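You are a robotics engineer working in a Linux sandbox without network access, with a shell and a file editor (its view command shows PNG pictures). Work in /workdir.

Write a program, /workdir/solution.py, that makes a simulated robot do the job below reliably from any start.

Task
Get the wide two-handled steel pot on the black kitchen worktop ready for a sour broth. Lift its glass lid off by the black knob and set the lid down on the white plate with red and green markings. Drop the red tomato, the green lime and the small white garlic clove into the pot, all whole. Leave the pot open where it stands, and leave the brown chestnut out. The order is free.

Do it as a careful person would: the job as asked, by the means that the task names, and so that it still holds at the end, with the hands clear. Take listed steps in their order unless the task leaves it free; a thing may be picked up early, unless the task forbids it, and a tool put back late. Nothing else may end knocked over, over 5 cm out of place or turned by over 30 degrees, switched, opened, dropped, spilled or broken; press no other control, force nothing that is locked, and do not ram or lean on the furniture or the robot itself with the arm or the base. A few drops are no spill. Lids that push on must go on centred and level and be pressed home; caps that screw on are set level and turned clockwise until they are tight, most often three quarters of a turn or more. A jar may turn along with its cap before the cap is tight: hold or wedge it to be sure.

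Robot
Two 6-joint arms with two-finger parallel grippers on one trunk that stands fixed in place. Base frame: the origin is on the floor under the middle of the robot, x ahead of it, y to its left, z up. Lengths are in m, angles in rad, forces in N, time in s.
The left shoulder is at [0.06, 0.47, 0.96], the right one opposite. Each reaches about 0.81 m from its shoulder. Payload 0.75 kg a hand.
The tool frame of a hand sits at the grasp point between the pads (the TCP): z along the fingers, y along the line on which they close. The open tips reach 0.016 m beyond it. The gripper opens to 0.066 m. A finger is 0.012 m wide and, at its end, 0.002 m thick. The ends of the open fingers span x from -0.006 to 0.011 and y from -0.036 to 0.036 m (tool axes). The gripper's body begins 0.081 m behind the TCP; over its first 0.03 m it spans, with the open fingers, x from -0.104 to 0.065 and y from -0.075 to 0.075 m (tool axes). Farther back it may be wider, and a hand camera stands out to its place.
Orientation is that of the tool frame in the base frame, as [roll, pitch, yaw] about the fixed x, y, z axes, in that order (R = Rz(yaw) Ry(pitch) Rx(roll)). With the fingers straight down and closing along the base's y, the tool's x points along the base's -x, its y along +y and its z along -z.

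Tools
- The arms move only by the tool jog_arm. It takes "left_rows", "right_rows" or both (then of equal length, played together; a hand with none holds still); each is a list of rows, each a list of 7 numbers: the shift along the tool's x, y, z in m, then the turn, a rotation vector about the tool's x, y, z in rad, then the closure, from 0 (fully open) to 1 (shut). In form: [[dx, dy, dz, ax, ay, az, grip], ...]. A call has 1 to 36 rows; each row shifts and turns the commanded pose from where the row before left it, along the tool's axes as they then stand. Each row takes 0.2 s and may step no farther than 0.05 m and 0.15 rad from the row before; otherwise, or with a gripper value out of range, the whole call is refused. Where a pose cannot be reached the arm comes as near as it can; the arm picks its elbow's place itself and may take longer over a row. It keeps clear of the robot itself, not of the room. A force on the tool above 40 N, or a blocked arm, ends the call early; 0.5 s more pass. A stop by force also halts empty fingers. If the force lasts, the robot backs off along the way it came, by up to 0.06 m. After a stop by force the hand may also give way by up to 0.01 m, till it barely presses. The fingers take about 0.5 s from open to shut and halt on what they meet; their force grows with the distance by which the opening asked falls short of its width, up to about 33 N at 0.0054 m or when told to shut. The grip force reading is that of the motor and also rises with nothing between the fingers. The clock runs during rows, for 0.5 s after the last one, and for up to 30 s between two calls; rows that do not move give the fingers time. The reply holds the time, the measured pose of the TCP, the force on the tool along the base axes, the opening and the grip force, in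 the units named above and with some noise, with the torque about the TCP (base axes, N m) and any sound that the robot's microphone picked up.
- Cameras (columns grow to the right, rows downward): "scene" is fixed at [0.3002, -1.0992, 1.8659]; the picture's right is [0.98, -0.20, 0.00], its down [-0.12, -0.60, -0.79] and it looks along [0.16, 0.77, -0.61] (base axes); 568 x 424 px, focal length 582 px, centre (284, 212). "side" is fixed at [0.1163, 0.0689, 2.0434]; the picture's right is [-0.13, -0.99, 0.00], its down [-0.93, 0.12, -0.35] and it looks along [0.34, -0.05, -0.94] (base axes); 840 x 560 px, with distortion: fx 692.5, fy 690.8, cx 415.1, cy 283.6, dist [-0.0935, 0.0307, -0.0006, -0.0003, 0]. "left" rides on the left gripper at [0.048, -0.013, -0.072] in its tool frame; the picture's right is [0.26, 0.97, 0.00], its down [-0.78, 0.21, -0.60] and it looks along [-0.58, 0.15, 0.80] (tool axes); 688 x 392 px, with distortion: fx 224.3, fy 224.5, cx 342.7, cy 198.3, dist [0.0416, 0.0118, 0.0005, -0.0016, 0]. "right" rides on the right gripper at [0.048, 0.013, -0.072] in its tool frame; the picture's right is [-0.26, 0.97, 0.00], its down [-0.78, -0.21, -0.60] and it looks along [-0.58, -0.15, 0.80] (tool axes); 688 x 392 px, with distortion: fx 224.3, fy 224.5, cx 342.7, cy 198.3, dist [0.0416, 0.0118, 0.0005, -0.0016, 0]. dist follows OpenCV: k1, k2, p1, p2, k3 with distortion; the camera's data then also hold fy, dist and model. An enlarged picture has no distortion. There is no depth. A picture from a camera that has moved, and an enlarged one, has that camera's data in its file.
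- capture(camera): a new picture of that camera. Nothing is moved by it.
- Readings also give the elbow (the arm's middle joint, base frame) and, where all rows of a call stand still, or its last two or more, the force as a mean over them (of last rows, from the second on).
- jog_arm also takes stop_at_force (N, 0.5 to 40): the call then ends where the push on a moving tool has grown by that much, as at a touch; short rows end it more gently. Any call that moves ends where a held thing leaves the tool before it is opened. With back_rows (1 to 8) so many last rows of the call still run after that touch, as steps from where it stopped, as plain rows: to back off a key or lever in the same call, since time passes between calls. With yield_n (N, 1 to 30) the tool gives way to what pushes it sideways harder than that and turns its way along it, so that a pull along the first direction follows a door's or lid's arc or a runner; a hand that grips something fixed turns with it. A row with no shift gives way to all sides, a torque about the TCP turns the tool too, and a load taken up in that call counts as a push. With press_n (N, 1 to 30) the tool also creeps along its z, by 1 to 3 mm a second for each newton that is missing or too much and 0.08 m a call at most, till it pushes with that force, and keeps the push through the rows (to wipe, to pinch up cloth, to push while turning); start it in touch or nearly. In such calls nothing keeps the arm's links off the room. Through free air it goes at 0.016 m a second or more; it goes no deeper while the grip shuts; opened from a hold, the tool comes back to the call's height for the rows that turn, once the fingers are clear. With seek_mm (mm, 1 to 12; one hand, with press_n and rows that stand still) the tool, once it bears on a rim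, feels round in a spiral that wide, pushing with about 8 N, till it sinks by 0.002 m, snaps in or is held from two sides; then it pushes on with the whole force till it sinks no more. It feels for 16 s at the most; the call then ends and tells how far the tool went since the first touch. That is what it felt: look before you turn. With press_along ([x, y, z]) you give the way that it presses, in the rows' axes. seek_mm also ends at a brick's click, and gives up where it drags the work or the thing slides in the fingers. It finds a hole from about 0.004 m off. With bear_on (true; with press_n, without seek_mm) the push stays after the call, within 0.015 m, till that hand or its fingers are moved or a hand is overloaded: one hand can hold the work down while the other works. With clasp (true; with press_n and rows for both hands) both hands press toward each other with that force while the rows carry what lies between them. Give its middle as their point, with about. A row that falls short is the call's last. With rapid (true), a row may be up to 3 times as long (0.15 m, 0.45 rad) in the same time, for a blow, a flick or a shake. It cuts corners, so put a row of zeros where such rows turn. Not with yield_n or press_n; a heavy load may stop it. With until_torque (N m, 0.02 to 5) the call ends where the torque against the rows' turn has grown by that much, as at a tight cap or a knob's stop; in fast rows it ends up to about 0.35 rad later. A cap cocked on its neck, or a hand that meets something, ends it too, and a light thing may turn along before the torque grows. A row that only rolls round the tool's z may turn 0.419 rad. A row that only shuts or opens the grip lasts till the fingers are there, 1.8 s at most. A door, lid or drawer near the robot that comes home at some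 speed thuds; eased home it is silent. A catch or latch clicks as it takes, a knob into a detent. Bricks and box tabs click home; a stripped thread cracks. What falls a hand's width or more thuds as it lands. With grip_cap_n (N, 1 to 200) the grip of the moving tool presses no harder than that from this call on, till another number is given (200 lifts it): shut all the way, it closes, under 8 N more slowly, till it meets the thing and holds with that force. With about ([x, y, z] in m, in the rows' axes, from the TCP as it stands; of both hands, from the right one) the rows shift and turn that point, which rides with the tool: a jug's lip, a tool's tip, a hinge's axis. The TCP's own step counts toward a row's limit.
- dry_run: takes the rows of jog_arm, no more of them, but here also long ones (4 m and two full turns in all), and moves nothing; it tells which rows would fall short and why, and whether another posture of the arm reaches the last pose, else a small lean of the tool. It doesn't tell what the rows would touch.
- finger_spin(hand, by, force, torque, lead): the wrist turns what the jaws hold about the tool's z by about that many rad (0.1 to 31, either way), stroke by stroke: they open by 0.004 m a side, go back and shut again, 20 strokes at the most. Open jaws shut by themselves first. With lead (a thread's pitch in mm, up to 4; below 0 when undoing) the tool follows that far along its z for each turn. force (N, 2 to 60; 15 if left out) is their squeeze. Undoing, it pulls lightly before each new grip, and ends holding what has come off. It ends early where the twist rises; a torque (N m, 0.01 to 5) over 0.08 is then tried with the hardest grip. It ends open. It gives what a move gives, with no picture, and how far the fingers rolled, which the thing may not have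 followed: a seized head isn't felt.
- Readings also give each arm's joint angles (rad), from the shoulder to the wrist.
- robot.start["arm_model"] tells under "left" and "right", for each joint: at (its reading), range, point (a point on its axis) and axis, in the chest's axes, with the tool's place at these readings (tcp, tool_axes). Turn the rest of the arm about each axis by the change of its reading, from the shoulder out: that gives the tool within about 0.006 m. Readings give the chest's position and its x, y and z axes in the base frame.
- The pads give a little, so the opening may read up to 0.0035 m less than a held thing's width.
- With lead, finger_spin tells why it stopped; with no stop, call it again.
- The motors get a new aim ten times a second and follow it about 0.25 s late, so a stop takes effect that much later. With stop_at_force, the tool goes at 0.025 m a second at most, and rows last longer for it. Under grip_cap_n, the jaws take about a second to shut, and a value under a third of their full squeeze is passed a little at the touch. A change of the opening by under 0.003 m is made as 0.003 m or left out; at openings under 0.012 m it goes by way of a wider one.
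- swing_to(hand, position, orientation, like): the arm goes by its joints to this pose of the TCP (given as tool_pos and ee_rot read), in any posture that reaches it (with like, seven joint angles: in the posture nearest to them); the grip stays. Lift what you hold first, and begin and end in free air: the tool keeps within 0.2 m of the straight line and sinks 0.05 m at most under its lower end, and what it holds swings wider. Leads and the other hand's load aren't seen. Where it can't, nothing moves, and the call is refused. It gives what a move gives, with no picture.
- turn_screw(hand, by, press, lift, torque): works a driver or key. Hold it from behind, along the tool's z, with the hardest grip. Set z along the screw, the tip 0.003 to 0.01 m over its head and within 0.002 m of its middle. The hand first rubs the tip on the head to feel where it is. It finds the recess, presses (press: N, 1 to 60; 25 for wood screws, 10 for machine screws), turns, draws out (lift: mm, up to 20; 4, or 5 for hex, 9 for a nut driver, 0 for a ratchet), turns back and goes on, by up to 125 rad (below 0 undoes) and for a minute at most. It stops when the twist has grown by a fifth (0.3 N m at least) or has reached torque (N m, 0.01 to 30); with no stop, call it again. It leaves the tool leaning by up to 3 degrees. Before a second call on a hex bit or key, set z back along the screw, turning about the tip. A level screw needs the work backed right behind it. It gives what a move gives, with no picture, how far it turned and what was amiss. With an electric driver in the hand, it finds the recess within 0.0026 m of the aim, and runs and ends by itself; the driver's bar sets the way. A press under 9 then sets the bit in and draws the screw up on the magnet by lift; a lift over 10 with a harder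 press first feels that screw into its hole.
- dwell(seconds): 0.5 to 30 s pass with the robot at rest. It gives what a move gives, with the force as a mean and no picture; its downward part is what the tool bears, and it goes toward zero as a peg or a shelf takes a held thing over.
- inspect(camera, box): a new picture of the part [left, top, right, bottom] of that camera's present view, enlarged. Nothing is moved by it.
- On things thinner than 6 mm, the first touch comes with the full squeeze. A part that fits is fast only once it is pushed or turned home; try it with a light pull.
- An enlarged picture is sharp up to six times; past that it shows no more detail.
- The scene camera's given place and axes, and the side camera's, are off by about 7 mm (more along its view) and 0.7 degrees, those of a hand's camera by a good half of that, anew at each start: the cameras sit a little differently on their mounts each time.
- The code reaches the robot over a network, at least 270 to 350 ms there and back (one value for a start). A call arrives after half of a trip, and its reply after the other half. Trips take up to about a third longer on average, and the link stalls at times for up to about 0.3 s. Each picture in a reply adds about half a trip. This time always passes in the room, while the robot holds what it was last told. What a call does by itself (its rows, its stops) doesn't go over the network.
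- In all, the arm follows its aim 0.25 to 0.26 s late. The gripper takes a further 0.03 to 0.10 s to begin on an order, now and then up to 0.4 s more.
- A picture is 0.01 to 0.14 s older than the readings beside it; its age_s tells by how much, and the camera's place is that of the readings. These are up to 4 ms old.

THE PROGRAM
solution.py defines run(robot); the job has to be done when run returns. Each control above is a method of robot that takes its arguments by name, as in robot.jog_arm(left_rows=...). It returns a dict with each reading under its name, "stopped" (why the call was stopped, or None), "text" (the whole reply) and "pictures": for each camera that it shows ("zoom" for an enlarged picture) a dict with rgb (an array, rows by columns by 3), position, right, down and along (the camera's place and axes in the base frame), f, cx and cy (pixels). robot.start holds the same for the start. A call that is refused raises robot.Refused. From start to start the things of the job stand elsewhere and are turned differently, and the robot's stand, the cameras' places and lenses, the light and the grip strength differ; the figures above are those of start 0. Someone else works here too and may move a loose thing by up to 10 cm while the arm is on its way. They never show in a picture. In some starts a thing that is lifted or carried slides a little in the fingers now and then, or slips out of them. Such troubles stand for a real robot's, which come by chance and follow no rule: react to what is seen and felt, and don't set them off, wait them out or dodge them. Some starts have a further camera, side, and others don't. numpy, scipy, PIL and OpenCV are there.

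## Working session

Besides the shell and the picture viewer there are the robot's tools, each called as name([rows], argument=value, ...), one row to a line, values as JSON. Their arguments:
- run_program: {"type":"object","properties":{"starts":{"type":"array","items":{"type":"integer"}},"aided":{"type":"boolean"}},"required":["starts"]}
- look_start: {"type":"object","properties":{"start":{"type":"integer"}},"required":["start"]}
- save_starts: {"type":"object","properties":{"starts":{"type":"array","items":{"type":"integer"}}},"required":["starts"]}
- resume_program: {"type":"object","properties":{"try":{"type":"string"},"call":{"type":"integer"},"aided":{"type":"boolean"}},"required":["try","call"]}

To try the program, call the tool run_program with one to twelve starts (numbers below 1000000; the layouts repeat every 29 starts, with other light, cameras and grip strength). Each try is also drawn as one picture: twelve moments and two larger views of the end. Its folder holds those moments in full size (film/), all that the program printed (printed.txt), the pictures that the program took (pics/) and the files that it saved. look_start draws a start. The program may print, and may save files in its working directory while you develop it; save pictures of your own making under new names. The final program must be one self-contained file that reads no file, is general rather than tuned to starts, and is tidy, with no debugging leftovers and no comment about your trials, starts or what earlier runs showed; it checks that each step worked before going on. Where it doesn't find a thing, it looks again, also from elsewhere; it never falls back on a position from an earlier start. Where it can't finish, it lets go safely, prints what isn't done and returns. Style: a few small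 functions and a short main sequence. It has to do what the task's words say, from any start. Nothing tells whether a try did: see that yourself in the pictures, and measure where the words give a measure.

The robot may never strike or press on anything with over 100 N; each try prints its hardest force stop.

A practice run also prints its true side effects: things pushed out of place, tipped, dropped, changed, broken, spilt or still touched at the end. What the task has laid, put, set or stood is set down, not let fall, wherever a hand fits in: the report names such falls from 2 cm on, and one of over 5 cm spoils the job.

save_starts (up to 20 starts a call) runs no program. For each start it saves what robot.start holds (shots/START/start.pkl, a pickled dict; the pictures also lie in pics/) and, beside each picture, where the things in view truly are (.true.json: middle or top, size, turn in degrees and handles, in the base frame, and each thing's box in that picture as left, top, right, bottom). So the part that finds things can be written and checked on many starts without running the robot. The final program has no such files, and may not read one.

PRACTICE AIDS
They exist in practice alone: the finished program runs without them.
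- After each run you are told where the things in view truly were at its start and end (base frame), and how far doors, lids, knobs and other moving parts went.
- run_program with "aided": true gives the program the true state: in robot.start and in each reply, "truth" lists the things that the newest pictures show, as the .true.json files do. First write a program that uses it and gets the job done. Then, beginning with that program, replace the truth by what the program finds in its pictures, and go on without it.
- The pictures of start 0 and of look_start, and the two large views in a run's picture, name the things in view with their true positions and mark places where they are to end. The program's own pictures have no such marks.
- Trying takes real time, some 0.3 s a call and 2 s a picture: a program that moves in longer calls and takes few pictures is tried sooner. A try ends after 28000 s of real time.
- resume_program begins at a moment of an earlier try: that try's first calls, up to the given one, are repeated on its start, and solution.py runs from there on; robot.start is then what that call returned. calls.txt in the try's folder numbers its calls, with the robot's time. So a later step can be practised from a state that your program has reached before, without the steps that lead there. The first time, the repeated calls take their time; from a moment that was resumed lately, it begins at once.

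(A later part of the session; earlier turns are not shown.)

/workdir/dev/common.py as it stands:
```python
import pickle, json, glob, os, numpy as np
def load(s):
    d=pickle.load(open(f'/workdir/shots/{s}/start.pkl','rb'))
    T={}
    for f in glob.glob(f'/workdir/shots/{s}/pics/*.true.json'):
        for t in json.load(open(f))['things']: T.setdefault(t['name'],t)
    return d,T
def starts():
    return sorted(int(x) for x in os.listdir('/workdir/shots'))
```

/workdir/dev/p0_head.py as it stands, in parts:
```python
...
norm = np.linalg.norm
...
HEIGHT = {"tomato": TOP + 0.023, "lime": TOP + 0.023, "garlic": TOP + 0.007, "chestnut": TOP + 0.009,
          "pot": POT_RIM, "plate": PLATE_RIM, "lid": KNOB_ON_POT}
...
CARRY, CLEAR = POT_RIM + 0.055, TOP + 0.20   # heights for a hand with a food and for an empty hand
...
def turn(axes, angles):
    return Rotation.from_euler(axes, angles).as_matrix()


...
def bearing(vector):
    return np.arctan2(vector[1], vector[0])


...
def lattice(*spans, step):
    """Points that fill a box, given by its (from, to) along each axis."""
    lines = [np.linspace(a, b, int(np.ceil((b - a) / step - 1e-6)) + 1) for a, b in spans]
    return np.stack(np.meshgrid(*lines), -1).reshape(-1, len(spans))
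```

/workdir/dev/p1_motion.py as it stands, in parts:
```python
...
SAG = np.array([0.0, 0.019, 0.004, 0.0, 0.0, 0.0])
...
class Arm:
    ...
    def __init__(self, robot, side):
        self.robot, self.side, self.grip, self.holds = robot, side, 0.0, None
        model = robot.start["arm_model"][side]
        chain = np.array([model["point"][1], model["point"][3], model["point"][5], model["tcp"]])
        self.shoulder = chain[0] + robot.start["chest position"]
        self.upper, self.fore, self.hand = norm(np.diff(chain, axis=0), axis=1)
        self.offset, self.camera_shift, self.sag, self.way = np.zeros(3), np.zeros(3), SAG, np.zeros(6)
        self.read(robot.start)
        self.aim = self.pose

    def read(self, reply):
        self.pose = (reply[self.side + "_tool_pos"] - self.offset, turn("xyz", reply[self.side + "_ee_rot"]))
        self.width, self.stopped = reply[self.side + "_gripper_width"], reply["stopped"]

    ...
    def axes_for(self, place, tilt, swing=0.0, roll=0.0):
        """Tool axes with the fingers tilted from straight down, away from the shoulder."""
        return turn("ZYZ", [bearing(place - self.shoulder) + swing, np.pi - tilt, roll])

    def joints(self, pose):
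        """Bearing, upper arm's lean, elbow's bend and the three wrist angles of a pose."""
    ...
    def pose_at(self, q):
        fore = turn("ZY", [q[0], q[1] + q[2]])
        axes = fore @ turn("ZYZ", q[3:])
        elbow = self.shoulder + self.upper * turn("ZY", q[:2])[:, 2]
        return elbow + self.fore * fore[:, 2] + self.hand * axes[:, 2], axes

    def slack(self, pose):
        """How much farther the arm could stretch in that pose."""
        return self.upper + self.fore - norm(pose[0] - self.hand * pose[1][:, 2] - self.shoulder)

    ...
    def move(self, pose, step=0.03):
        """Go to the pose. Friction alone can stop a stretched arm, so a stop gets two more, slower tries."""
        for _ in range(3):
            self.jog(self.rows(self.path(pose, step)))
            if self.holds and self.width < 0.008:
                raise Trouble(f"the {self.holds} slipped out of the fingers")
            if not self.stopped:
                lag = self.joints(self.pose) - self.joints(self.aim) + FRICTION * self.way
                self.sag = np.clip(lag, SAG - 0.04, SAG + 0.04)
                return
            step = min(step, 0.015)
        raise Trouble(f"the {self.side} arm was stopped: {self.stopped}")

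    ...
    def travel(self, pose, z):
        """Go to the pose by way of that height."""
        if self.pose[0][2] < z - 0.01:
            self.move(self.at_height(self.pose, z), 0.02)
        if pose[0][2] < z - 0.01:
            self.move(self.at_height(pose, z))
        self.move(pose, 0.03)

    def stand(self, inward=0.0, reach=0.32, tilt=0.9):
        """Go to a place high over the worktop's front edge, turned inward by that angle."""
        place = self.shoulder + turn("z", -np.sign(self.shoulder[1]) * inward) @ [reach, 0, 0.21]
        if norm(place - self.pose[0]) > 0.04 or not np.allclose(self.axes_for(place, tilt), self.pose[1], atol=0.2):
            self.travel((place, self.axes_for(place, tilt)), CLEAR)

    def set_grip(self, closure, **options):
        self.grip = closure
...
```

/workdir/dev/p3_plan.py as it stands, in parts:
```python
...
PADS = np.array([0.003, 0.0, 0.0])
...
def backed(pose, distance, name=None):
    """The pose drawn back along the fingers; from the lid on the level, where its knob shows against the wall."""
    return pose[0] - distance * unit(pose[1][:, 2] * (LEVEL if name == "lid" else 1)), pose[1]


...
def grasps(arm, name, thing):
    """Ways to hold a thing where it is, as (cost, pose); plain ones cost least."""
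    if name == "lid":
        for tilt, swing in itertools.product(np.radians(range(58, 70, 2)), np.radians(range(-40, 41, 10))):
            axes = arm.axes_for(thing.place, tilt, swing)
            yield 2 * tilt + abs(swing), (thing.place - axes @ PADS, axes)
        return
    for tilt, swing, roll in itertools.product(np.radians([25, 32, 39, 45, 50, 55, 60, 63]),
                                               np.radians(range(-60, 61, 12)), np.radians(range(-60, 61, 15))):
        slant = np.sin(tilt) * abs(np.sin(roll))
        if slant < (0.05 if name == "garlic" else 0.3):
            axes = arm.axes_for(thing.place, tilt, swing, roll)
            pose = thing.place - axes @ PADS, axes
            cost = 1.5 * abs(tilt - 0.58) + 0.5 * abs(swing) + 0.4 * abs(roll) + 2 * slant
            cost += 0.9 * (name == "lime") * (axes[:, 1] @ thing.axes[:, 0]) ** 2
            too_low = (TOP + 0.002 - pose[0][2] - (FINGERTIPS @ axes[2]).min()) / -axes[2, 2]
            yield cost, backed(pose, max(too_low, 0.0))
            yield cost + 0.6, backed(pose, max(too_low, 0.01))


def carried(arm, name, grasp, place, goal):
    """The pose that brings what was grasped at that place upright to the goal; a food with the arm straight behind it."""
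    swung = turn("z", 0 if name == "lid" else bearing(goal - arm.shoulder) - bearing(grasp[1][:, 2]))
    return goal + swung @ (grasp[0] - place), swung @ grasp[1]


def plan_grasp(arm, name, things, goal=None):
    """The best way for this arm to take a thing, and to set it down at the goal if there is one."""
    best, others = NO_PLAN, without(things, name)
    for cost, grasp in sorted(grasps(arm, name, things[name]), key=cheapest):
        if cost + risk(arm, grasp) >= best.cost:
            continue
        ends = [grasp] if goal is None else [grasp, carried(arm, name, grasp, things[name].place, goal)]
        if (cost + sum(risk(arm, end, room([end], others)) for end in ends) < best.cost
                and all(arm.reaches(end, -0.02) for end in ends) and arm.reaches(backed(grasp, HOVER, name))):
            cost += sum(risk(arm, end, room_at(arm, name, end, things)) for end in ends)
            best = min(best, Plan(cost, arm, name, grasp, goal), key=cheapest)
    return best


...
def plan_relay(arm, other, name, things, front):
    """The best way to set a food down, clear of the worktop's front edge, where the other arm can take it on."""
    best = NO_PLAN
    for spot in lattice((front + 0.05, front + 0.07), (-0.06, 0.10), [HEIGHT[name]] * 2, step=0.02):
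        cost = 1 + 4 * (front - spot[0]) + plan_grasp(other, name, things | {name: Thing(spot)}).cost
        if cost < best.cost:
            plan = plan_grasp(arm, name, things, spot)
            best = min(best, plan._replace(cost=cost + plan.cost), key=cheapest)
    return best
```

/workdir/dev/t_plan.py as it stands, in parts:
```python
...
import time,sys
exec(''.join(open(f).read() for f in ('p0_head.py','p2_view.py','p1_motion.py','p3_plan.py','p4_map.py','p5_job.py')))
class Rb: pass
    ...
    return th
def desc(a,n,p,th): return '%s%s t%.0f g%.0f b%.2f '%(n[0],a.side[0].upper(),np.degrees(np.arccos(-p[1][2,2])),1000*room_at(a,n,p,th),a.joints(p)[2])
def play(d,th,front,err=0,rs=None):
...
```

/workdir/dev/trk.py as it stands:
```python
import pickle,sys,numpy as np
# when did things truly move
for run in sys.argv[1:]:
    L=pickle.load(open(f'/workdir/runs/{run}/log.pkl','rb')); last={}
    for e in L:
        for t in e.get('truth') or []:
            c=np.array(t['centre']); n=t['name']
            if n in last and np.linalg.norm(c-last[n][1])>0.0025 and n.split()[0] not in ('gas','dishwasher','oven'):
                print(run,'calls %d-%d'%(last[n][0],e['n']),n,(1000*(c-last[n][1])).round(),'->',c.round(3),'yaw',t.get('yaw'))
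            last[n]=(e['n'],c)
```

run_program(starts=[26,22,24,18], aided=true)

```text
start 26: the program ran to its end; ended at 376 s after 155 calls; force stops 0; side effects: none; picture: runs/012_start26/film.png
truly, at the start (base frame, m): steel pot lid middle [0.693, -0.149, 1.028], turned -90.0 degrees; breakfast plate middle [0.642, -0.43, 0.931], turned 137.0 degrees; tomato middle [0.636, 0.022, 0.944], turned -177.0 degrees; steel pot middle [0.693, -0.149, 0.962], turned 0.0 degrees; lime middle [0.634, 0.136, 0.943], turned 153.0 degrees; garlic clove middle [0.654, 0.423, 0.931], turned 114.0 degrees
truly, at the end (base frame, m): steel pot lid middle [0.638, -0.431, 0.966], turned -90.0 degrees; breakfast plate middle [0.642, -0.43, 0.931], turned 137.0 degrees; tomato middle [0.642, -0.186, 0.952], turned 139.0 degrees; steel pot middle [0.693, -0.149, 0.962], turned 0.0 degrees; lime middle [0.707, -0.103, 0.945], turned 141.0 degrees; garlic clove middle [0.675, -0.159, 0.935], turned 72.0 degrees; gas hob front left knob middle [0.655, 0.675, 0.94], turned to 0.0 degrees (shut 0.0, open 160.0); dishwasher program dial middle [0.55, 0.309, 0.812], turned to 0.0 degrees (shut 0.0, open 240.0)
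truly, parts that move: gas hob front left knob turns from 0 (shut) to 160 (open) degrees: 0 at the start, 0 to 0 on the way, 0 at the end; dishwasher program dial turns from 0 (shut) to 240 (open) degrees: 0 at the start, 0 to 0 on the way, 0 at the end; kitchen top drawer slides from 0 (shut) to 410 (open) mm: 0 at the start, 0 to 0 on the way, 0 at the end; kettle switch turns from 0 (shut) to 14 (open) degrees: 0 at the start, 0 to 0 on the way, 0 at the end; dishwasher power button slides from 0 (shut) to 2 (open) mm: -0 at the start, -0 to -0 on the way, -0 at the end; gas hob back left knob turns from 0 (shut) to 160 (open) degrees: 0 at the start, 0 to 0 on the way, 0 at the end; gas hob back right knob turns from 0 (shut) to 160 (open) degrees: 0 at the start, 0 to 0 on the way, 0 at the end
Trouble: the tomato is not where it was seen
liR toL toR liL liR gaL gaR calls 155 pictures 66 time 374.4 side

start 22: the program ran to its end; ended at 270 s after 119 calls; force stops 0; side effects: none; picture: runs/012_start22/film.png
truly, at the start (base frame, m): steel pot lid middle [0.585, -0.214, 1.028], turned -90.0 degrees; breakfast plate middle [0.605, -0.479, 0.931], turned -57.0 degrees; tomato middle [0.641, -0.039, 0.944], turned -97.0 degrees; steel pot middle [0.585, -0.214, 0.962], turned 0.0 degrees; lime middle [0.551, 0.033, 0.943], turned 141.0 degrees; garlic clove middle [0.62, 0.32, 0.931], turned -61.0 degrees; gas hob front left knob middle [0.605, 0.625, 0.94], turned to 0.0 degrees (shut 0.0, open 160.0)
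truly, at the end (base frame, m): steel pot lid middle [0.607, -0.475, 0.966], turned -89.0 degrees; breakfast plate middle [0.605, -0.479, 0.931], turned -57.0 degrees; tomato middle [0.636, -0.214, 0.949], turned -118.0 degrees; steel pot middle [0.585, -0.214, 0.962], turned 0.0 degrees; lime middle [0.57, -0.216, 0.947], turned 126.0 degrees; garlic clove middle [0.665, -0.229, 0.931], turned -4.0 degrees; gas hob front left knob middle [0.605, 0.625, 0.94], turned to 0.0 degrees (shut 0.0, open 160.0); dishwasher power button middle [0.509, 0.321, 0.806], slid to -0.0 (shut 0.0, open 0.002); dishwasher program dial middle [0.5, 0.259, 0.812], turned to 0.0 degrees (shut 0.0, open 240.0); oven temperature dial middle [0.507, 0.68, 0.808], turned to 0.0 degrees (shut 0.0, open 260.0)
truly, parts that move: gas hob front left knob turns from 0 (shut) to 160 (open) degrees: 0 at the start, 0 to 0 on the way, 0 at the end; dishwasher power button slides from 0 (shut) to 2 (open) mm: -0 at the start, -0 to -0 on the way, -0 at the end; dishwasher program dial turns from 0 (shut) to 240 (open) degrees: 0 at the start, 0 to 0 on the way, 0 at the end; oven temperature dial turns from 0 (shut) to 260 (open) degrees: 0 at the start, 0 to 0 on the way, 0 at the end; dishwasher start button slides from 0 (shut) to 2 (open) mm: -0 at the start, -0 to -0 on the way, -0 at the end; kitchen top drawer slides from 0 (shut) to 410 (open) mm: 0 at the start, 0 to 0 on the way, 0 at the end; kettle switch turns from 0 (shut) to 14 (open) degrees: 0 at the start, 0 to 0 on the way, 0 at the end; gas hob back left knob turns from 0 (shut) to 160 (open) degrees: 0 at the start, 0 to 0 on the way, 0 at the end
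liR liR gaL gaR toR calls 119 pictures 53 time 268.9 side

start 24: the program ran to its end; ended at 516 s after 203 calls; force stops 1, the hardest at 40 N; side effects: none; picture: runs/012_start24/film.png
truly, at the start (base frame, m): steel pot lid middle [0.656, -0.126, 1.028], turned 3.0 degrees; breakfast plate middle [0.665, -0.417, 0.931], turned 155.0 degrees; tomato middle [0.673, 0.111, 0.944], turned 34.0 degrees; steel pot middle [0.656, -0.126, 0.962], turned 93.0 degrees; lime middle [0.61, 0.217, 0.943], turned -90.0 degrees; garlic clove middle [0.655, 0.374, 0.931], turned 141.0 degrees
truly, at the end (base frame, m): steel pot lid middle [0.667, -0.423, 0.966], turned 0.0 degrees; breakfast plate middle [0.665, -0.417, 0.931], turned 155.0 degrees; tomato middle [0.603, -0.161, 0.952], turned -120.0 degrees; steel pot middle [0.656, -0.126, 0.962], turned 93.0 degrees; lime middle [0.657, -0.113, 0.946], turned -51.0 degrees; garlic clove middle [0.655, -0.151, 0.934], turned 77.0 degrees; gas hob front left knob middle [0.655, 0.675, 0.94], turned to 0.0 degrees (shut 0.0, open 160.0); dishwasher power button middle [0.559, 0.372, 0.806], slid to -0.0 (shut 0.0, open 0.002); dishwasher program dial middle [0.55, 0.309, 0.812], turned to 0.0 degrees (shut 0.0, open 240.0)
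truly, parts that move: gas hob front left knob turns from 0 (shut) to 160 (open) degrees: 0 at the start, 0 to 0 on the way, 0 at the end; dishwasher power button slides from 0 (shut) to 2 (open) mm: -0 at the start, -0 to -0 on the way, -0 at the end; dishwasher program dial turns from 0 (shut) to 240 (open) degrees: 0 at the start, 0 to 0 on the way, 0 at the end; dishwasher start button slides from 0 (shut) to 2 (open) mm: -0 at the start, -0 to -0 on the way, -0 at the end; kitchen top drawer slides from 0 (shut) to 410 (open) mm: 0 at the start, 0 to 0 on the way, 0 at the end; kettle switch turns from 0 (shut) to 14 (open) degrees: 0 at the start, 0 to 0 on the way, 0 at the end; gas hob back left knob turns from 0 (shut) to 160 (open) degrees: 0 at the start, 0 to 0 on the way, 0 at the end; oven temperature dial turns from 0 (shut) to 260 (open) degrees: 0 at the start, 0 to 0 on the way, 0 at the end
[call 109 stopped: stopped in row 4 (right hand): the held thing left the tool; the commanded pose is now the]
Trouble: the fingers missed the lime
[call 127 stopped: stopped in row 2 (left hand): the force on the tool passed its limit at 40 N (the readings]
liR toL toR liL liR liL liR gaL gaR calls 203 pictures 81 time 514.7 side

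start 18: the program ran to its end; ended at 206 s after 108 calls; force stops 4, the hardest at 40 N; side effects: none; picture: runs/012_start18/film.png
truly, at the start (base frame, m): steel pot lid middle [0.602, 0.041, 1.028], turned 96.0 degrees; breakfast plate middle [0.619, -0.28, 0.931], turned -154.0 degrees; tomato middle [0.525, 0.217, 0.944], turned 145.0 degrees; steel pot middle [0.602, 0.041, 0.962], turned -174.0 degrees; lime middle [0.62, 0.271, 0.943], turned 157.0 degrees; garlic clove middle [0.608, 0.372, 0.931], turned -28.0 degrees; dishwasher start button middle [0.509, 0.177, 0.806], slid to -0.0 (shut 0.0, open 0.002)
truly, at the end (base frame, m): steel pot lid middle [0.619, -0.282, 0.966], turned 94.0 degrees; breakfast plate middle [0.619, -0.279, 0.931], turned -153.0 degrees; tomato middle [0.594, 0.042, 0.948], turned 135.0 degrees; steel pot middle [0.602, 0.041, 0.962], turned -174.0 degrees; lime middle [0.607, 0.103, 0.945], turned -147.0 degrees; garlic clove middle [0.597, 0.042, 0.984], turned -58.0 degrees; dishwasher program dial middle [0.5, 0.459, 0.812], turned to 0.0 degrees (shut 0.0, open 240.0)
truly, parts that move: dishwasher start button slides from 0 (shut) to 2 (open) mm: -0 at the start, -0 to -0 on the way, -0 at the end; dishwasher program dial turns from 0 (shut) to 240 (open) degrees: 0 at the start, 0 to 0 on the way, 0 at the end; kitchen top drawer slides from 0 (shut) to 410 (open) mm: 0 at the start, 0 to 0 on the way, 0 at the end; kettle switch turns from 0 (shut) to 14 (open) degrees: 0 at the start, 0 to 0 on the way, 0 at the end; gas hob front left knob turns from 0 (shut) to 160 (open) degrees: 0 at the start, 0 to 0 on the way, 0 at the end
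[call 20 stopped: stopped in row 4 (right hand): the force on the tool passed its limit at 40 N (the reading]
[call 21 stopped: stopped in row 3 (right hand): the force on the tool passed its limit at 40 N (the reading]
[call 23 stopped: stopped in row 2 (right hand): the force on the tool passed its limit at 40 N (the reading]
[call 26 stopped: stopped in row 3 (right hand): the force on the tool passed its limit at 40 N (the reading]
liR toL liL gaL calls 108 pictures 46 time 205.2 side
```

```bash
cd /workdir/runs/012_start24; grep -v "  see" notes.txt | awk -F'[][]' '$2>=70 && $2<=160' | cut -c1-190; cd /workdir/dev; python trk.py 012_start24 | grep -v lid
```

```text
[71]   move r settle [0.649, -0.127, 1.015] err [1.7, -1.9, -4.4] bend 0.68 sag [-1, 32, 6, -8, -2, 4] w 0.0528
[72] GRIP right 0.0 w 0.0660 [0.651, -0.129, 1.012]
[73]   move r move_thing [0.649, -0.127, 1.06] err [-1.7, 0.7, 5.6] bend 0.48 sag [5, 22, 10, -22, -4, 5] w 0.0660
[74]   move r travel [0.624, -0.14, 1.12] err [-0.0, 1.6, -0.3] bend 0.45 sag [7, 33, -11, -22, 11, 10] w 0.0660
[75]   move r travel [0.385, -0.466, 1.165] err [-8.8, 3.0, 7.4] bend 1.84 sag [27, -10, 6, -40, -1, 39] w 0.0660
[77] STEP left lime goal [0.582, 0.04, 0.943] tilt 39 bend 0.88 room 0.032 front 0.532 cpu 10.9
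[78]   move l travel [0.594, 0.298, 1.12] err [3.6, 0.1, -12.5] bend 0.49 sag [0, 22, -3, 4, 2, -2] w 0.0660
[79]   move l travel [0.594, 0.298, 1.038] err [-0.3, -1.6, -1.4] bend 0.90 sag [-2, 23, 1, 0, -1, 1] w 0.0660
[82] LOOK lime [0.615, 0.233, 0.946] score 0.70 range 0.189 from guess [-1.4, 4.7, 3.0] ('from truth', [4.5, 15.7, 3.0])
[82]    offset [-8.5, -4.0, 5.7]
[83]   move l settle [0.605, 0.262, 0.992] err [0.1, 1.3, 1.4] bend 0.92 sag [-1, 20, 0, 6, -1, -4] w 0.0660
[84] LOOK lime [0.617, 0.226, 0.94] score 0.66 range 0.143 from guess [0.8, -1.8, -2.5] ('from truth', [6.7, 9.2, -2.5])
[84]    offset [-7.7, -5.8, 3.2]
[85]   move l settle [0.61, 0.246, 0.971] err [0.7, -1.3, 1.5] bend 0.90 sag [-2, 24, -12, 4, 7, 1] w 0.0660
[86] LOOK lime [0.618, 0.224, 0.939] score 0.54 range 0.119 from guess [2.1, -3.9, -4.5] ('from truth', [8.0, 7.0, -4.5])
[86]    offset [-5.6, -9.8, -1.3]
[87]   move l settle [0.617, 0.226, 0.945] err [-0.0, -0.3, 0.5] bend 0.88 sag [-3, 23, -10, 4, 4, -9] w 0.0660
[88] GRIP left 1.0 w 0.0431 [0.618, 0.225, 0.945]
[89]   move l settle [0.617, 0.226, 1.06] err [-1.7, -0.7, -4.6] bend 0.51 sag [-5, 17, 13, 7, -4, 3] w 0.0431
[90]   move l move_thing [0.566, 0.054, 1.06] err [4.0, 0.4, -3.3] bend 0.45 sag [-1, 36, -12, 6, 6, 2] w 0.0431
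[91]   move l settle [0.584, 0.038, 0.965] err [-1.4, 1.0, 3.1] bend 0.62 sag [0, 26, -3, 2, 7, 5] w 0.0431
[92]   move l set_down [0.584, 0.038, 0.939] err [0.9, -0.8, 6.1] bend 0.67 sag [0, 23, -14, 1, 12, 8] w 0.0431
[93] GRIP left 0.0 w 0.0660 [0.585, 0.038, 0.943]
[94]   move l set_down [0.566, 0.054, 1.06] err [0.5, 0.1, -7.7] bend 0.48 sag [-2, 30, -7, 11, 10, -3] w 0.0660
[95]   move l travel [0.539, 0.077, 1.12] err [-0.6, -0.8, 3.4] bend 0.46 sag [-6, 30, -17, 17, 14, -6] w 0.0660
[96]   move l travel [0.386, 0.48, 1.171] err [-5.8, 1.0, 3.4] bend 1.84 sag [12, 1, 1, -13, 1, 14] w 0.0660
[98] STEP right lime goal None tilt 55 bend 0.52 room 0.021 front 0.532 cpu 6.8
[99]   move r travel [0.484, 0.007, 1.12] err [12.6, -2.2, -26.5] bend 0.70 sag [4, 41, -16, -13, 15, 0] w 0.0660
[100]   move r travel [0.484, 0.007, 1.02] err [-1.6, -2.0, -2.9] bend 1.07 sag [5, 33, 6, -26, 6, 13] w 0.0660
[103] LOOK lime [0.572, 0.034, 0.946] score 0.54 range 0.198 from guess [-9.4, -9.7, 2.9] ('from truth', [-3.8, 2.2, 2.9])
[103]    offset [-14.3, -13.7, 8.4]
[104]   move r settle [0.53, 0.024, 0.986] err [0.8, -1.7, 2.3] bend 0.95 sag [0, 25, 13, -17, -1, 9] w 0.0660
[105] LOOK lime [0.582, 0.044, 0.94] score 0.48 range 0.154 from guess [0.6, 0.3, -2.8] ('from truth', [6.2, 12.2, -2.8])
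[105]    offset [-13.7, -13.4, 5.5]
[106]   move r settle [0.55, 0.032, 0.97] err [-0.5, 1.6, -0.3] bend 0.82 sag [1, 30, 4, -10, 2, 4] w 0.0660
[107] LOOK lime [0.579, 0.044, 0.942] score 0.44 range 0.124 from guess [-2.4, 0.0, -1.1] ('from truth', [3.2, 11.9, -1.1])
[107]    offset [-16.2, -13.4, 4.4]
[108]   move r settle [0.576, 0.042, 0.951] err [0.8, -2.2, -1.6] bend 0.69 sag [-1, 28, 14, -20, 0, 14] w 0.0660
[109] STOP stopped in row 4 (right hand): the held thing left the tool; the commanded pose is now the measured one
[109] says: stopped in row 4 (right hand): the held thing left the tool; the commanded pose is now the measured one
[109] GRIP right 1.0 w 0.0319 [0.578, 0.04, 0.951]
[110] GRIP right 0.0 w 0.0658 [0.578, 0.04, 0.952]
[111]   move r travel [0.548, 0.01, 1.12] err [-6.4, 1.0, 18.3] bend 0.45 sag [3, 6, -1, 3, 5, -4] w 0.0658
[112]   move r travel [0.396, -0.456, 1.166] err [-4.1, -6.5, 2.9] bend 1.83 sag [-40, -17, 14, 40, -8, -40] w 0.0658
[114] STEP left lime goal [0.582, 0.02, 0.943] tilt 45 bend 0.73 room 0.029 front 0.532 cpu 8.4
[115]   move l travel [0.537, 0.095, 1.12] err [-0.8, -4.5, -16.1] bend 0.83 sag [0, 22, 9, 6, 2, -1] w 0.0660
[116]   move l travel [0.537, 0.095, 1.03] err [0.4, 0.2, -1.9] bend 1.13 sag [5, 24, 11, -14, -1, 15] w 0.0660
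[119] LOOK lime [0.596, 0.045, 0.949] score 0.65 range 0.187 from guess [-5.1, 2.4, 6.1] ('from truth', [-0.1, 13.8, 6.1])
[119]    offset [-10.7, -7.4, 4.8]
[120]   move l settle [0.57, 0.068, 0.988] err [-0.2, -1.1, 2.8] bend 0.99 sag [2, 21, 9, -3, -3, 10] w 0.0660
[121] LOOK lime [0.603, 0.041, 0.941] score 0.60 range 0.141 from guess [1.8, -1.4, -2.2] ('from truth', [6.8, 10.0, -2.2])
[121]    offset [-8.9, -8.8, 2.6]
[122]   move l settle [0.585, 0.056, 0.968] err [1.7, -0.4, 1.5] bend 0.87 sag [4, 26, -4, -12, 3, 21] w 0.0660
[123] LOOK lime [0.602, 0.042, 0.942] score 0.59 range 0.113 from guess [0.5, -0.5, -1.0] ('from truth', [5.5, 10.9, -1.0])
[123]    offset [-8.4, -9.2, 1.6]
[124]   move l settle [0.603, 0.041, 0.945] err [-0.4, 0.7, -2.0] bend 0.74 sag [3, 29, -6, 0, 11, 5] w 0.0660
[125] GRIP left 1.0 w 0.0464 [0.602, 0.041, 0.943]
[126]   move l settle [0.592, 0.05, 1.06] err [1.1, -1.9, -6.7] bend 0.47 sag [3, 47, -21, -7, 18, 8] w 0.0464
[127] STOP stopped in row 2 (left hand): the force on the tool passed its limit at 40 N (the readings are from after the stop); the commanded pose is now the measured one
[127] says: stopped in row 2 (left hand): the force on the tool passed its limit at 40 N (the readings are from after the stop); the commanded pose is now the measured one
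[128]   move l move_thing [0.573, 0.028, 1.06] err [-0.8, 1.0, -14.1] bend 0.52 sag [2, 45, 22, -1, -2, 4] w 0.0464
[129]   move l settle [0.584, 0.019, 0.965] err [2.5, -1.9, 29.1] bend 0.67 sag [5, 19, -5, -17, 1, 15] w 0.0464
[130]   move l settle [0.584, 0.019, 0.965] err [-0.8, -0.1, 4.8] bend 0.69 sag [1, 13, -9, 1, 10, 1] w 0.0464
[131]   move l set_down [0.584, 0.019, 0.939] err [-0.2, -0.5, 3.3] bend 0.76 sag [3, 7, -5, -14, 3, 17] w 0.0464
[132] GRIP left 0.0 w 0.0660 [0.583, 0.018, 0.942]
[133]   move l set_down [0.573, 0.028, 1.06] err [0.7, -0.1, -11.3] bend 0.50 sag [-1, 12, 18, 3, -12, -3] w 0.0660
[134]   move l travel [0.549, 0.05, 1.12] err [-1.1, -0.1, 2.4] bend 0.48 sag [0, 5, 24, -4, -17, 5] w 0.0660
[135]   move l travel [0.388, 0.479, 1.168] err [-1.6, 4.8, 8.0] bend 1.81 sag [40, -4, 14, -40, -15, 40] w 0.0660
[137] STEP right lime goal None tilt 50 bend 0.44 room 0.022 front 0.532 cpu 7.9
[138]   move r travel [0.487, 0.003, 1.12] err [-14.3, 10.6, -6.7] bend 0.53 sag [1, -21, 44, -11, -23, 21] w 0.0658
[139]   move r travel [0.492, 0.009, 1.022] err [0.2, 0.6, -4.5] bend 0.83 sag [1, -9, 36, -9, -15, 12] w 0.0658
[142] LOOK lime [0.586, 0.021, 0.95] score 0.57 range 0.198 from guess [4.3, 0.9, 6.9] ('from truth', [8.9, 12.4, 6.9])
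[142]    offset [-11.8, -12.5, 11.3]
[143]   move r settle [0.538, 0.015, 0.984] err [1.2, -1.1, 0.8] bend 0.64 sag [-1, -11, 36, -8, -16, 16] w 0.0658
[144] LOOK lime [0.583, 0.021, 0.939] score 0.56 range 0.145 from guess [1.7, 0.7, -3.9] ('from truth', [6.2, 12.2, -3.9])
[144]    offset [-10.2, -11.8, 7.4]
[145]   move r settle [0.558, 0.018, 0.967] err [-0.3, 1.1, -0.8] bend 0.53 sag [-2, -8, 30, 4, -16, 1] w 0.0658
[146] LOOK lime [0.584, 0.022, 0.941] score 0.49 range 0.120 from guess [2.3, 1.5, -2.4] ('from truth', [6.9, 13.0, -2.4])
[146]    offset [-7.8, -10.3, 5.0]
[147]   move r settle [0.583, 0.021, 0.945] err [-0.9, -1.8, -1.4] bend 0.33 sag [-2, -19, 44, -4, -20, 14] w 0.0658
[148] GRIP right 1.0 w 0.0528 [0.583, 0.019, 0.943]
[149]   move r settle [0.55, -0.011, 1.06] err [0.5, 1.4, -8.2] bend 0.46 sag [-2, -7, 44, 2, -22, 5] w 0.0526
[150]   move r settle [0.55, -0.011, 1.06] err [-0.2, -0.9, 1.9] bend 0.46 sag [-2, -8, 39, 1, -15, 6] w 0.0526
[151]   move r carry [0.649, -0.127, 1.06] err [2.1, -0.5, -3.1] bend 0.54 sag [-9, 3, 29, 21, -12, -16] w 0.0526
[154]   move r settle [0.649, -0.127, 1.015] err [-0.0, 0.8, 1.1] bend 0.72 sag [-8, 7, 16, 21, 0, -17] w 0.0526
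[155] GRIP right 0.0 w 0.0656 [0.649, -0.126, 1.018]
[156]   move r move_thing [0.649, -0.127, 1.06] err [0.3, -0.1, 4.2] bend 0.55 sag [-9, 2, 16, 22, -5, -10] w 0.0656
[157]   move r travel [0.629, -0.139, 1.12] err [0.9, -1.5, -0.7] bend 0.48 sag [-13, 1, 20, 26, -9, -10] w 0.0656
[158]   move r travel [0.388, -0.459, 1.165] err [-1.4, -6.6, 7.0] bend 1.81 sag [-40, -10, 14, 40, -13, -40] w 0.0656
[160] STEP left garlic goal [0.582, 0.02, 0.927] tilt 39 bend 1.27 room 0.026 front 0.532 cpu 1.4
012_start24 calls 44-45 tomato [-34.  24. 109.] -> [0.639 0.135 1.054] yaw 35.0
012_start24 calls 45-46 tomato [ -68. -106.   16.] -> [0.571 0.029 1.07 ] yaw 11.0
012_start24 calls 46-47 tomato [   0.    4. -114.] -> [0.571 0.033 0.956] yaw 11.0
012_start24 calls 47-48 tomato [ 5. -1.  9.] -> [0.576 0.032 0.965] yaw 11.0
012_start24 calls 48-49 tomato [  0.  -1. -20.] -> [0.576 0.031 0.945] yaw 11.0
012_start24 calls 66-67 tomato [-21. -14. 104.] -> [0.554 0.017 1.049] yaw 12.0
012_start24 calls 67-68 tomato [  93. -148.   14.] -> [ 0.647 -0.131  1.063] yaw 21.0
012_start24 calls 70-71 tomato [  3.  -4. -56.] -> [ 0.65  -0.135  1.007] yaw 20.0
012_start24 calls 71-72 tomato [-50. -20. -55.] -> [ 0.6   -0.155  0.952] yaw -155.0
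012_start24 calls 88-89 lime [ -3.   1. 110.] -> [0.609 0.218 1.053] yaw -90.0
012_start24 calls 89-90 lime [ -47. -171.    1.] -> [0.562 0.047 1.054] yaw -57.0
012_start24 calls 90-91 lime [ 13. -15. -88.] -> [0.575 0.032 0.966] yaw -57.0
012_start24 calls 91-92 lime [  3.  -2. -22.] -> [0.578 0.03  0.944] yaw -57.0
012_start24 calls 92-93 lime [-2.  2. -1.] -> [0.576 0.032 0.943] yaw -55.0
012_start24 calls 108-109 lime [20. -1.  0.] -> [0.596 0.031 0.943] yaw -66.0
012_start24 calls 125-126 lime [ -9.   7. 111.] -> [0.587 0.039 1.054] yaw -67.0
012_start24 calls 126-127 lime [-12. -11.   9.] -> [0.575 0.028 1.063] yaw -68.0
012_start24 calls 127-128 lime [ -9.  -8. -17.] -> [0.566 0.02  1.046] yaw -69.0
012_start24 calls 128-129 lime [ 14. -13. -51.] -> [0.58  0.007 0.995] yaw -69.0
012_start24 calls 129-130 lime [ -3.   2. -25.] -> [0.577 0.009 0.97 ] yaw -69.0
012_start24 calls 130-131 lime [  0.   0. -27.] -> [0.577 0.009 0.943] yaw -69.0
012_start24 calls 147-148 lime [ 1. -4.  1.] -> [0.578 0.005 0.944] yaw -67.0
012_start24 calls 148-149 lime [-34. -26. 108.] -> [ 0.544 -0.021  1.052] yaw -66.0
012_start24 calls 149-150 lime [ 0. -3. 11.] -> [ 0.544 -0.024  1.063] yaw -66.0
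012_start24 calls 150-151 lime [ 101. -115.    1.] -> [ 0.645 -0.139  1.064] yaw -44.0
012_start24 calls 153-154 lime [ -1.   1. -41.] -> [ 0.644 -0.138  1.023] yaw -45.0
012_start24 calls 154-155 tomato [ 4. -9.  0.] -> [ 0.604 -0.164  0.952] yaw -106.0
012_start24 calls 154-155 lime [ 13.  25. -77.] -> [ 0.657 -0.113  0.946] yaw -51.0
012_start24 calls 171-172 garlic clove [ -4.   5. 118.] -> [0.651 0.378 1.049] yaw 142.0
012_start24 calls 172-173 garlic clove [-102. -346.    6.] -> [0.549 0.032 1.055] yaw 109.0
012_start24 calls 173-174 garlic clove [  25.  -21. -105.] -> [0.574 0.011 0.95 ] yaw 109.0
012_start24 calls 174-175 garlic clove [  3.   0. -19.] -> [0.577 0.011 0.931] yaw 110.0
012_start24 calls 191-192 garlic clove [ 3. -4.  1.] -> [0.579 0.007 0.932] yaw 120.0
012_start24 calls 192-193 garlic clove [-23. -11. 118.] -> [ 0.556 -0.004  1.05 ] yaw 121.0
012_start24 calls 193-194 garlic clove [  95. -134.    5.] -> [ 0.651 -0.138  1.055] yaw 131.0
012_start24 calls 196-197 garlic clove [ -2.   1. -39.] -> [ 0.648 -0.137  1.016] yaw 131.0
012_start24 calls 197-198 tomato [-1.  3.  0.] -> [ 0.603 -0.161  0.952] yaw -120.0
012_start24 calls 197-198 garlic clove [  7. -14. -82.] -> [ 0.655 -0.151  0.934] yaw 77.0
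```

```bash
cd /workdir/runs/012_start18; grep -v "  see" notes.txt | awk -F'[][]' '$2<=45' | cut -c1-220; cd ../012_start22;  awk '/STEP right tomato/{f=1} f' notes.txt | grep -v "  see"| cut -c1-190
```

```text
[1]   move l travel [0.38, 0.47, 1.17] err [-4.8, 2.8, 5.8] bend 1.82 sag [27, -5, 9, -38, -4, 35] w 0.0660
[2] camera shift [5.3, -1.0, -9.3]
[3]   move r travel [0.38, -0.47, 1.17] err [-5.5, -0.2, 8.4] bend 1.81 sag [0, -4, -2, -2, 8, 4] w 0.0660
[4] camera shift [1.0, 2.0, 4.3]
[8] STEP right lid goal [0.615, -0.279, 0.989] tilt 66 bend 0.45 room 0.022 front 0.480 cpu 0.1
[9]   move r travel [0.527, -0.054, 1.12] err [1.7, 1.8, -11.8] bend 1.15 sag [5, 13, 1, -29, 2, 23] w 0.0660
[10]   move r travel [0.527, -0.054, 1.055] err [3.3, -4.1, -3.5] bend 1.31 sag [-2, 15, 7, -22, -4, 13] w 0.0660
[13] LOOK knob [0.592, 0.049, 1.05] score 0.49 range 0.206 from guess [-5.5, 7.7, -2.4] ('from truth', [-10.3, 8.2, -2.4])
[13]    offset [-5.5, 7.7, -2.4]
[14]   move r settle [0.562, -0.006, 1.055] err [-1.9, 2.8, 0.1] bend 0.97 sag [0, 19, -1, -15, 7, 2] w 0.0660
[15] LOOK knob [0.596, 0.04, 1.054] score 0.42 range 0.140 from guess [-1.2, -1.2, 1.8] ('from truth', [-6.0, -0.6, 1.8])
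[15]    offset [-6.7, 6.5, -0.5]
[16]   move r settle [0.578, 0.016, 1.055] err [0.1, 0.3, -0.9] bend 0.78 sag [1, 21, -5, -22, 12, 8] w 0.0660
[17] LOOK knob [0.597, 0.041, 1.052] score 0.43 range 0.115 from guess [0.2, -0.3, 0.3] ('from truth', [-4.6, 0.3, 0.3])
[17]    offset [-6.5, 6.3, -0.2]
[18]   move r settle [0.598, 0.043, 1.055] err [0.1, 1.2, -1.0] bend 0.45 sag [2, 26, -9, -24, 8, 13] w 0.0660
[19] GRIP right 1.0 w 0.0418 [0.598, 0.044, 1.053]
[20] STOP stopped in row 4 (right hand): the force on the tool passed its limit at 40 N (the readings are from after the stop); the commanded pose is now the measured one
[20] says: stopped in row 4 (right hand): the force on the tool passed its limit at 40 N (the readings are from after the stop); the commanded pose is now the measured one
[21] STOP stopped in row 3 (right hand): the force on the tool passed its limit at 40 N (the readings are from after the stop); the commanded pose is now the measured one
[21] says: stopped in row 3 (right hand): the force on the tool passed its limit at 40 N (the readings are from after the stop); the commanded pose is now the measured one
[22]   move r settle [0.586, 0.031, 1.095] err [0.1, 1.7, -12.7] bend 0.50 sag [3, 33, 13, -10, -7, 9] w 0.0417
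[23] STOP stopped in row 2 (right hand): the force on the tool passed its limit at 40 N (the readings are from after the stop); the commanded pose is now the measured one
[23] says: stopped in row 2 (right hand): the force on the tool passed its limit at 40 N (the readings are from after the stop); the commanded pose is now the measured one
[24]   move r settle [0.586, 0.031, 1.095] err [-2.0, -1.4, 10.8] bend 0.48 sag [2, 19, 10, -5, -1, 5] w 0.0417
[25]   move r settle [0.586, 0.031, 1.095] err [-1.0, -0.3, 2.8] bend 0.51 sag [3, 6, 32, 9, -22, -8] w 0.0417
[26] STOP stopped in row 3 (right hand): the force on the tool passed its limit at 40 N (the readings are from after the stop); the commanded pose is now the measured one
[26] says: stopped in row 3 (right hand): the force on the tool passed its limit at 40 N (the readings are from after the stop); the commanded pose is now the measured one
[27]   move r carry [0.616, -0.278, 1.095] err [1.2, 2.9, 0.3] bend 1.22 sag [2, 19, 18, 25, -6, -21] w 0.0417
[30]   move r settle [0.616, -0.278, 1.012] err [1.3, 0.4, 5.1] bend 1.39 sag [2, 17, 10, 30, -2, -22] w 0.0417
[31]   move r settle [0.616, -0.278, 1.012] err [0.6, -0.9, -1.0] bend 1.39 sag [1, 19, 6, 18, -2, -19] w 0.0417
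[32]   move r set_down [0.616, -0.278, 0.986] err [0.6, 0.1, 2.6] bend 1.43 sag [0, 17, 5, 28, 0, -18] w 0.0417
[33]   move r set_down [0.616, -0.278, 0.98] err [0.2, 0.5, 2.2] bend 1.44 sag [1, 14, 7, 39, -2, -17] w 0.0417
[34]   move r set_down [0.616, -0.278, 0.972] err [0.5, 0.7, 9.3] bend 1.44 sag [0, 3, 2, 40, 7, -9] w 0.0417
[35] GRIP right 0.0 w 0.0657 [0.615, -0.278, 0.971]
[36]   move r set_down [0.616, -0.278, 1.06] err [-1.6, 2.3, -10.5] bend 1.32 sag [6, 13, 12, 32, 3, -23] w 0.0657
[37]   move r travel [0.615, -0.276, 1.12] err [0.2, -2.5, -1.3] bend 1.16 sag [2, 9, 22, 35, -4, -28] w 0.0657
[38]   move r travel [0.387, -0.476, 1.17] err [-5.9, -6.6, 7.5] bend 1.83 sag [-18, -21, 29, 34, -11, -16] w 0.0657
[40] STEP left tomato goal None tilt 32 bend 1.49 room 0.035 front 0.480 cpu 0.3
[41]   move l travel [0.465, 0.251, 1.12] err [1.4, -1.9, -6.2] bend 1.29 sag [15, 10, 8, -11, -2, 6] w 0.0660
[42]   move l travel [0.465, 0.251, 1.046] err [-1.0, -1.9, -3.2] bend 1.53 sag [14, 15, 9, -23, 0, 18] w 0.0660
[45] LOOK tomato [0.521, 0.217, 0.95] score 0.56 range 0.201 from guess [2.2, -4.7, 7.4] ('from truth', [-4.2, 0.3, 7.4])
[45]    offset [2.2, -4.7, 7.4]
[97] STEP right tomato goal None tilt 63 bend 0.40 room 0.004 front 0.468 cpu 4.0
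[98]   move r travel [0.514, -0.042, 1.12] err [5.1, 1.0, -24.4] bend 0.60 sag [7, 31, 4, -13, 4, 5] w 0.0661
[99]   move r travel [0.514, -0.042, 1.005] err [-0.0, -1.3, -0.1] bend 0.96 sag [5, 27, 13, -16, 0, 10] w 0.0661
[102] LOOK tomato [0.623, -0.037, 0.947] score 0.49 range 0.205 from guess [-6.4, 4.0, 4.1] ('from truth', [-18.5, 2.5, 4.1])
[102]    offset [8.4, 9.1, 6.8]
[103]   move r settle [0.568, -0.041, 0.977] err [0.9, -0.6, 0.3] bend 0.74 sag [3, 28, 6, -5, 3, 0] w 0.0661
[104] LOOK tomato [0.627, -0.042, 0.943] score 0.44 range 0.152 from guess [-1.6, -1.9, 0.2] ('from truth', [-13.7, -3.4, 0.2])
[104]    offset [6.8, 7.2, 7.0]
[105]   move r settle [0.592, -0.041, 0.965] err [0.0, 0.2, -0.4] bend 0.65 sag [4, 31, 2, -7, 6, 0] w 0.0661
[106] LOOK tomato [0.629, -0.041, 0.942] score 0.37 range 0.129 from guess [-0.1, -0.7, -0.7] ('from truth', [-12.2, -2.1, -0.7])
[106]    offset [6.6, 6.5, 6.4]
[107]   move r settle [0.621, -0.041, 0.95] err [-0.1, -0.9, -0.5] bend 0.46 sag [4, 33, 0, -9, 13, -1] w 0.0661
[108] GRIP right 1.0 w 0.0532 [0.622, -0.041, 0.95]
[109]   move r settle [0.599, -0.058, 1.06] err [-1.2, 3.2, -6.2] bend 0.48 sag [7, 35, 15, -12, 0, 4] w 0.0532
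[110]   move r carry [0.57, -0.22, 1.06] err [-0.3, -0.7, 7.4] bend 0.68 sag [8, 24, 13, -17, -3, 3] w 0.0532
[113]   move r settle [0.57, -0.22, 1.005] err [1.5, -0.0, 0.5] bend 0.89 sag [5, 29, 4, -9, 2, -3] w 0.0532
[114] GRIP right 0.0 w 0.0661 [0.571, -0.22, 1.006]
[115]   move r move_thing [0.57, -0.22, 1.06] err [-0.6, -0.7, 2.4] bend 0.69 sag [8, 20, 12, -22, -5, 0] w 0.0661
[116]   move r travel [0.557, -0.227, 1.12] err [-2.2, 1.1, -1.3] bend 0.49 sag [12, 8, 36, -22, -16, -1] w 0.0661
[117]   move r travel [0.373, -0.477, 1.164] err [-4.6, 1.0, 15.7] bend 1.80 sag [18, -13, 12, -28, -5, 10] w 0.0661
```

```bash
cd /workdir/dev; python - <<'E'
def sub(f,a,b):
    s=open(f).read(); assert s.count(a)>=1,(f,a,s.count(a)); open(f,'w').write(s.replace(a,b))
sub('p1_motion.py',"                self.aim = self.pose\n                break","                self.aim, self.way = self.pose_at(self.joints(self.pose) - self.sag), np.zeros(6)\n                break")
sub('p1_motion.py',"SAG - 0.04, SAG + 0.04","SAG - 0.06, SAG + 0.06")
sub('p1_motion.py','''so a stop gets two more, slower tries."""
        for _ in range(3):''','''so a stop gets more and slower tries."""
        for _ in range(5):''')
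sub('p1_motion.py','''            self.travel((place, self.axes_for(place, tilt)), CLEAR)
''','''            self.travel((place, self.axes_for(place, tilt)), CLEAR)
            self.sag = SAG
''')
sub('p3_plan.py','''            yield cost, backed(pose, max(too_low, 0.0))
            yield cost + 0.6, backed(pose, max(too_low, 0.01))
''','''            for short, extra in ((0, 0), (0.005, 0.4), (0.01, 1.3)):
                yield cost + extra, backed(pose, max(too_low, short))
''')
s=open('p3_plan.py').read()
a=s.index("def carried("); b=s.index("def plan_grasp(")
s=s[:a]+'''def carried(arm, name, grasp, place, goal):
    """The pose that brings what was grasped at that place upright to the goal. The lid keeps its turn; for a food the
    hand points away from the shoulder, or more nearly ahead, so that the other arm can take the lime by its waist."""
    for share in (0.2, 0.5, 1) if name == "lime" else (1,):
        swung = turn("z", 0 if name == "lid" else share * bearing(goal - arm.shoulder) - bearing(grasp[1][:, 2]))
        pose = goal + swung @ (grasp[0] - place), swung @ grasp[1]
        if arm.slack(pose) > 0.025:
            break
    return pose


'''+s[b:]
s=s.replace('''    for spot in lattice((front + 0.05, front + 0.07), (-0.06, 0.10), [HEIGHT[name]] * 2, step=0.02):
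        cost = 1 + 4 * (front - spot[0]) +''','''    for spot in lattice((front + 0.04, front + 0.06), (-0.06, 0.10), [HEIGHT[name]] * 2, step=0.02):
        cost = 1.6 + 15 * (front - spot[0]) +''')
open('p3_plan.py','w').write(s)
sub('t_plan.py',"return '%s%s t%.0f g%.0f b%.2f '%(n[0],a.side[0].upper(),","return '%s%s%s t%.0f g%.0f b%.2f '%(n[0],a.side[0].upper(),(' o%.0f'%np.degrees(np.arcsin(abs(p[1][:,1]@th[n].axes[:,0]))) if n=='lime' else '')+(' s%.0f'%(1000*norm(p[0]+p[1]@PADS-th[n].place)) if n in ('lime','tomato') else ''),")
E
export OMP_NUM_THREADS=1 OPENBLAS_NUM_THREADS=1; (python t_plan.py "[3,4,8,11,12,14]" > /tmp/a.txt & python t_plan.py "[15,17,22,24,26]" > /tmp/b.txt; wait); sort -n /tmp/a.txt /tmp/b.txt
```

```text
 3 | lR t58 g34 b1.34 | tL s0 t39 g32 b0.67 RELAY [0.54 0.04] g24 b0.94| tR s0 t45 g23 b0.64 z0 b0.80| lL o23 s0 t32 g35 b1.02 RELAY [0.54 0.02] g35 b0.64| lR o81 s0 t45 g25 b0.74 z0 b0.80| gL t32 g30 b1.52 RELAY [0.54 0.02] g30 b0.72| gR t39 g24 b0.65 z0 b0.74 56.0s
 4 | lR t58 g34 b0.91 | tR s0 t39 g32 b0.80 z0 b0.64| lL o32 s0 t45 g29 b0.73 RELAY [ 0.54 -0.04] g29 b0.64| lR o84 s0 t32 g29 b0.66 z0 b0.64| gL t39 g26 b1.11 RELAY [ 0.54 -0.02] g26 b0.69| gR t32 g26 b0.71 z0 b0.69 41.0s
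 8 | lR t58 g34 b0.70 | tL s0 t25 g26 b0.72 RELAY [0.54 0.06] g37 b0.65| tR s0 t50 g24 b0.64 z10 b0.68| gL t32 g24 b1.03 RELAY [0.54 0.04] g30 b0.83| gR t45 g23 b0.71 z10 b0.62| lL o22 s0 t32 g35 b1.08 RELAY [0.54 0.02] g35 b0.63| lR o43 s0 t45 g27 b0.63 z10 b0.68 68.3s
11 | lR t58 g34 b1.33 | tR s0 t45 g29 b0.65 z0 b0.79| lL o29 s0 t45 g29 b0.75 RELAY [ 0.54 -0.04] g29 b0.64| lR o38 s0 t32 g24 b0.66 z0 b0.79| gL t39 g26 b1.69 RELAY [ 0.54 -0.02] g26 b0.69| gR t32 g30 b0.71 z0 b0.72 36.5s
12 | lR t58 g34 b1.28 | tL s0 t32 g35 b0.91 RELAY [0.52 0.06] g35 b0.97| tR s0 t45 g27 b0.62 z0 b0.71| gL t32 g30 b1.18 z30 b0.42| lL o28 s0 t32 g35 b0.73 RELAY [0.54 0.04] g35 b0.69| lR o71 s0 t50 g24 b0.62 z0 b0.71 71.4s
14 | lR t58 g34 b1.05 | tR s0 t39 g22 b0.75 z0 b0.66| lL o16 s0 t32 g35 b0.63 RELAY [0.54 0.02] g35 b0.64| lR o49 s0 t45 g29 b0.64 z0 b0.66| gL t32 g30 b1.51 RELAY [0.54 0.02] g30 b0.72| gR t39 g26 b0.69 z0 b0.69 34.8s
15 | lR t58 g34 b0.66 | tR s0 t50 g24 b0.52 z10 b0.64| lL o17 s0 t32 g35 b0.70 RELAY [0.52 0.04] g35 b0.70| lR o16 s0 t45 g22 b0.62 z10 b0.64| gL t32 g30 b1.77 RELAY [0.52 0.06] g30 b1.03| gR t45 g23 b0.69 z10 b0.69 44.3s
17 | lR t58 g34 b0.65 | tL s0 t25 g21 b0.69 RELAY [0.54 0.06] g32 b0.65| tR s0 t50 g24 b0.64 z10 b0.63| gL t32 g30 b1.29 RELAY [0.54 0.02] g30 b0.71| gR t39 g26 b0.66 z10 b0.68| lL o13 s0 t32 g35 b0.99 RELAY [0.54 0.02] g35 b0.63| lR o89 s0 t45 g26 b0.74 z10 b0.63 45.9s
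22 | lR t58 g34 b1.41 | lR o85 s0 t45 g29 b0.61 z0 b0.91| gL t32 g30 b1.24 RELAY [0.54 0.02] g30 b0.71| gR t39 g26 b0.69 z0 b0.85| tL s10 t60 g13 b0.30 RELAY [ 0.54 -0.06] g13 b0.92| tR s0 t45 g23 b0.76 z0 b0.91 30.9s
24 | lR t58 g34 b0.80 | tL s0 t45 g18 b0.47 RELAY [0.57 0.02] g29 b0.82| tR s5 t50 g21 b0.58 z10 b0.71| lL o17 s0 t39 g32 b0.87 RELAY [0.57 0.02] g32 b0.65| lR o79 s5 t50 g21 b0.58 z10 b0.71| gL t39 g26 b1.26 RELAY [0.57 0.02] g26 b0.74| gR t45 g21 b0.51 z10 b0.74 71.9s
26 | lR t60 g32 b0.67 | lL o3 s0 t50 g24 b1.04 RELAY [0.57 0.02] g24 b0.68| lR o25 s0 t50 g20 b0.54 z10 b0.68| tL s0 t50 g24 b0.46 RELAY [0.57 0.02] g24 b0.93| tR s0 t50 g24 b0.67 z10 b0.68| gL t39 g26 b1.30 RELAY [0.57 0.02] g26 b0.74| gR t45 g23 b0.64 z10 b0.64 74.2s
```

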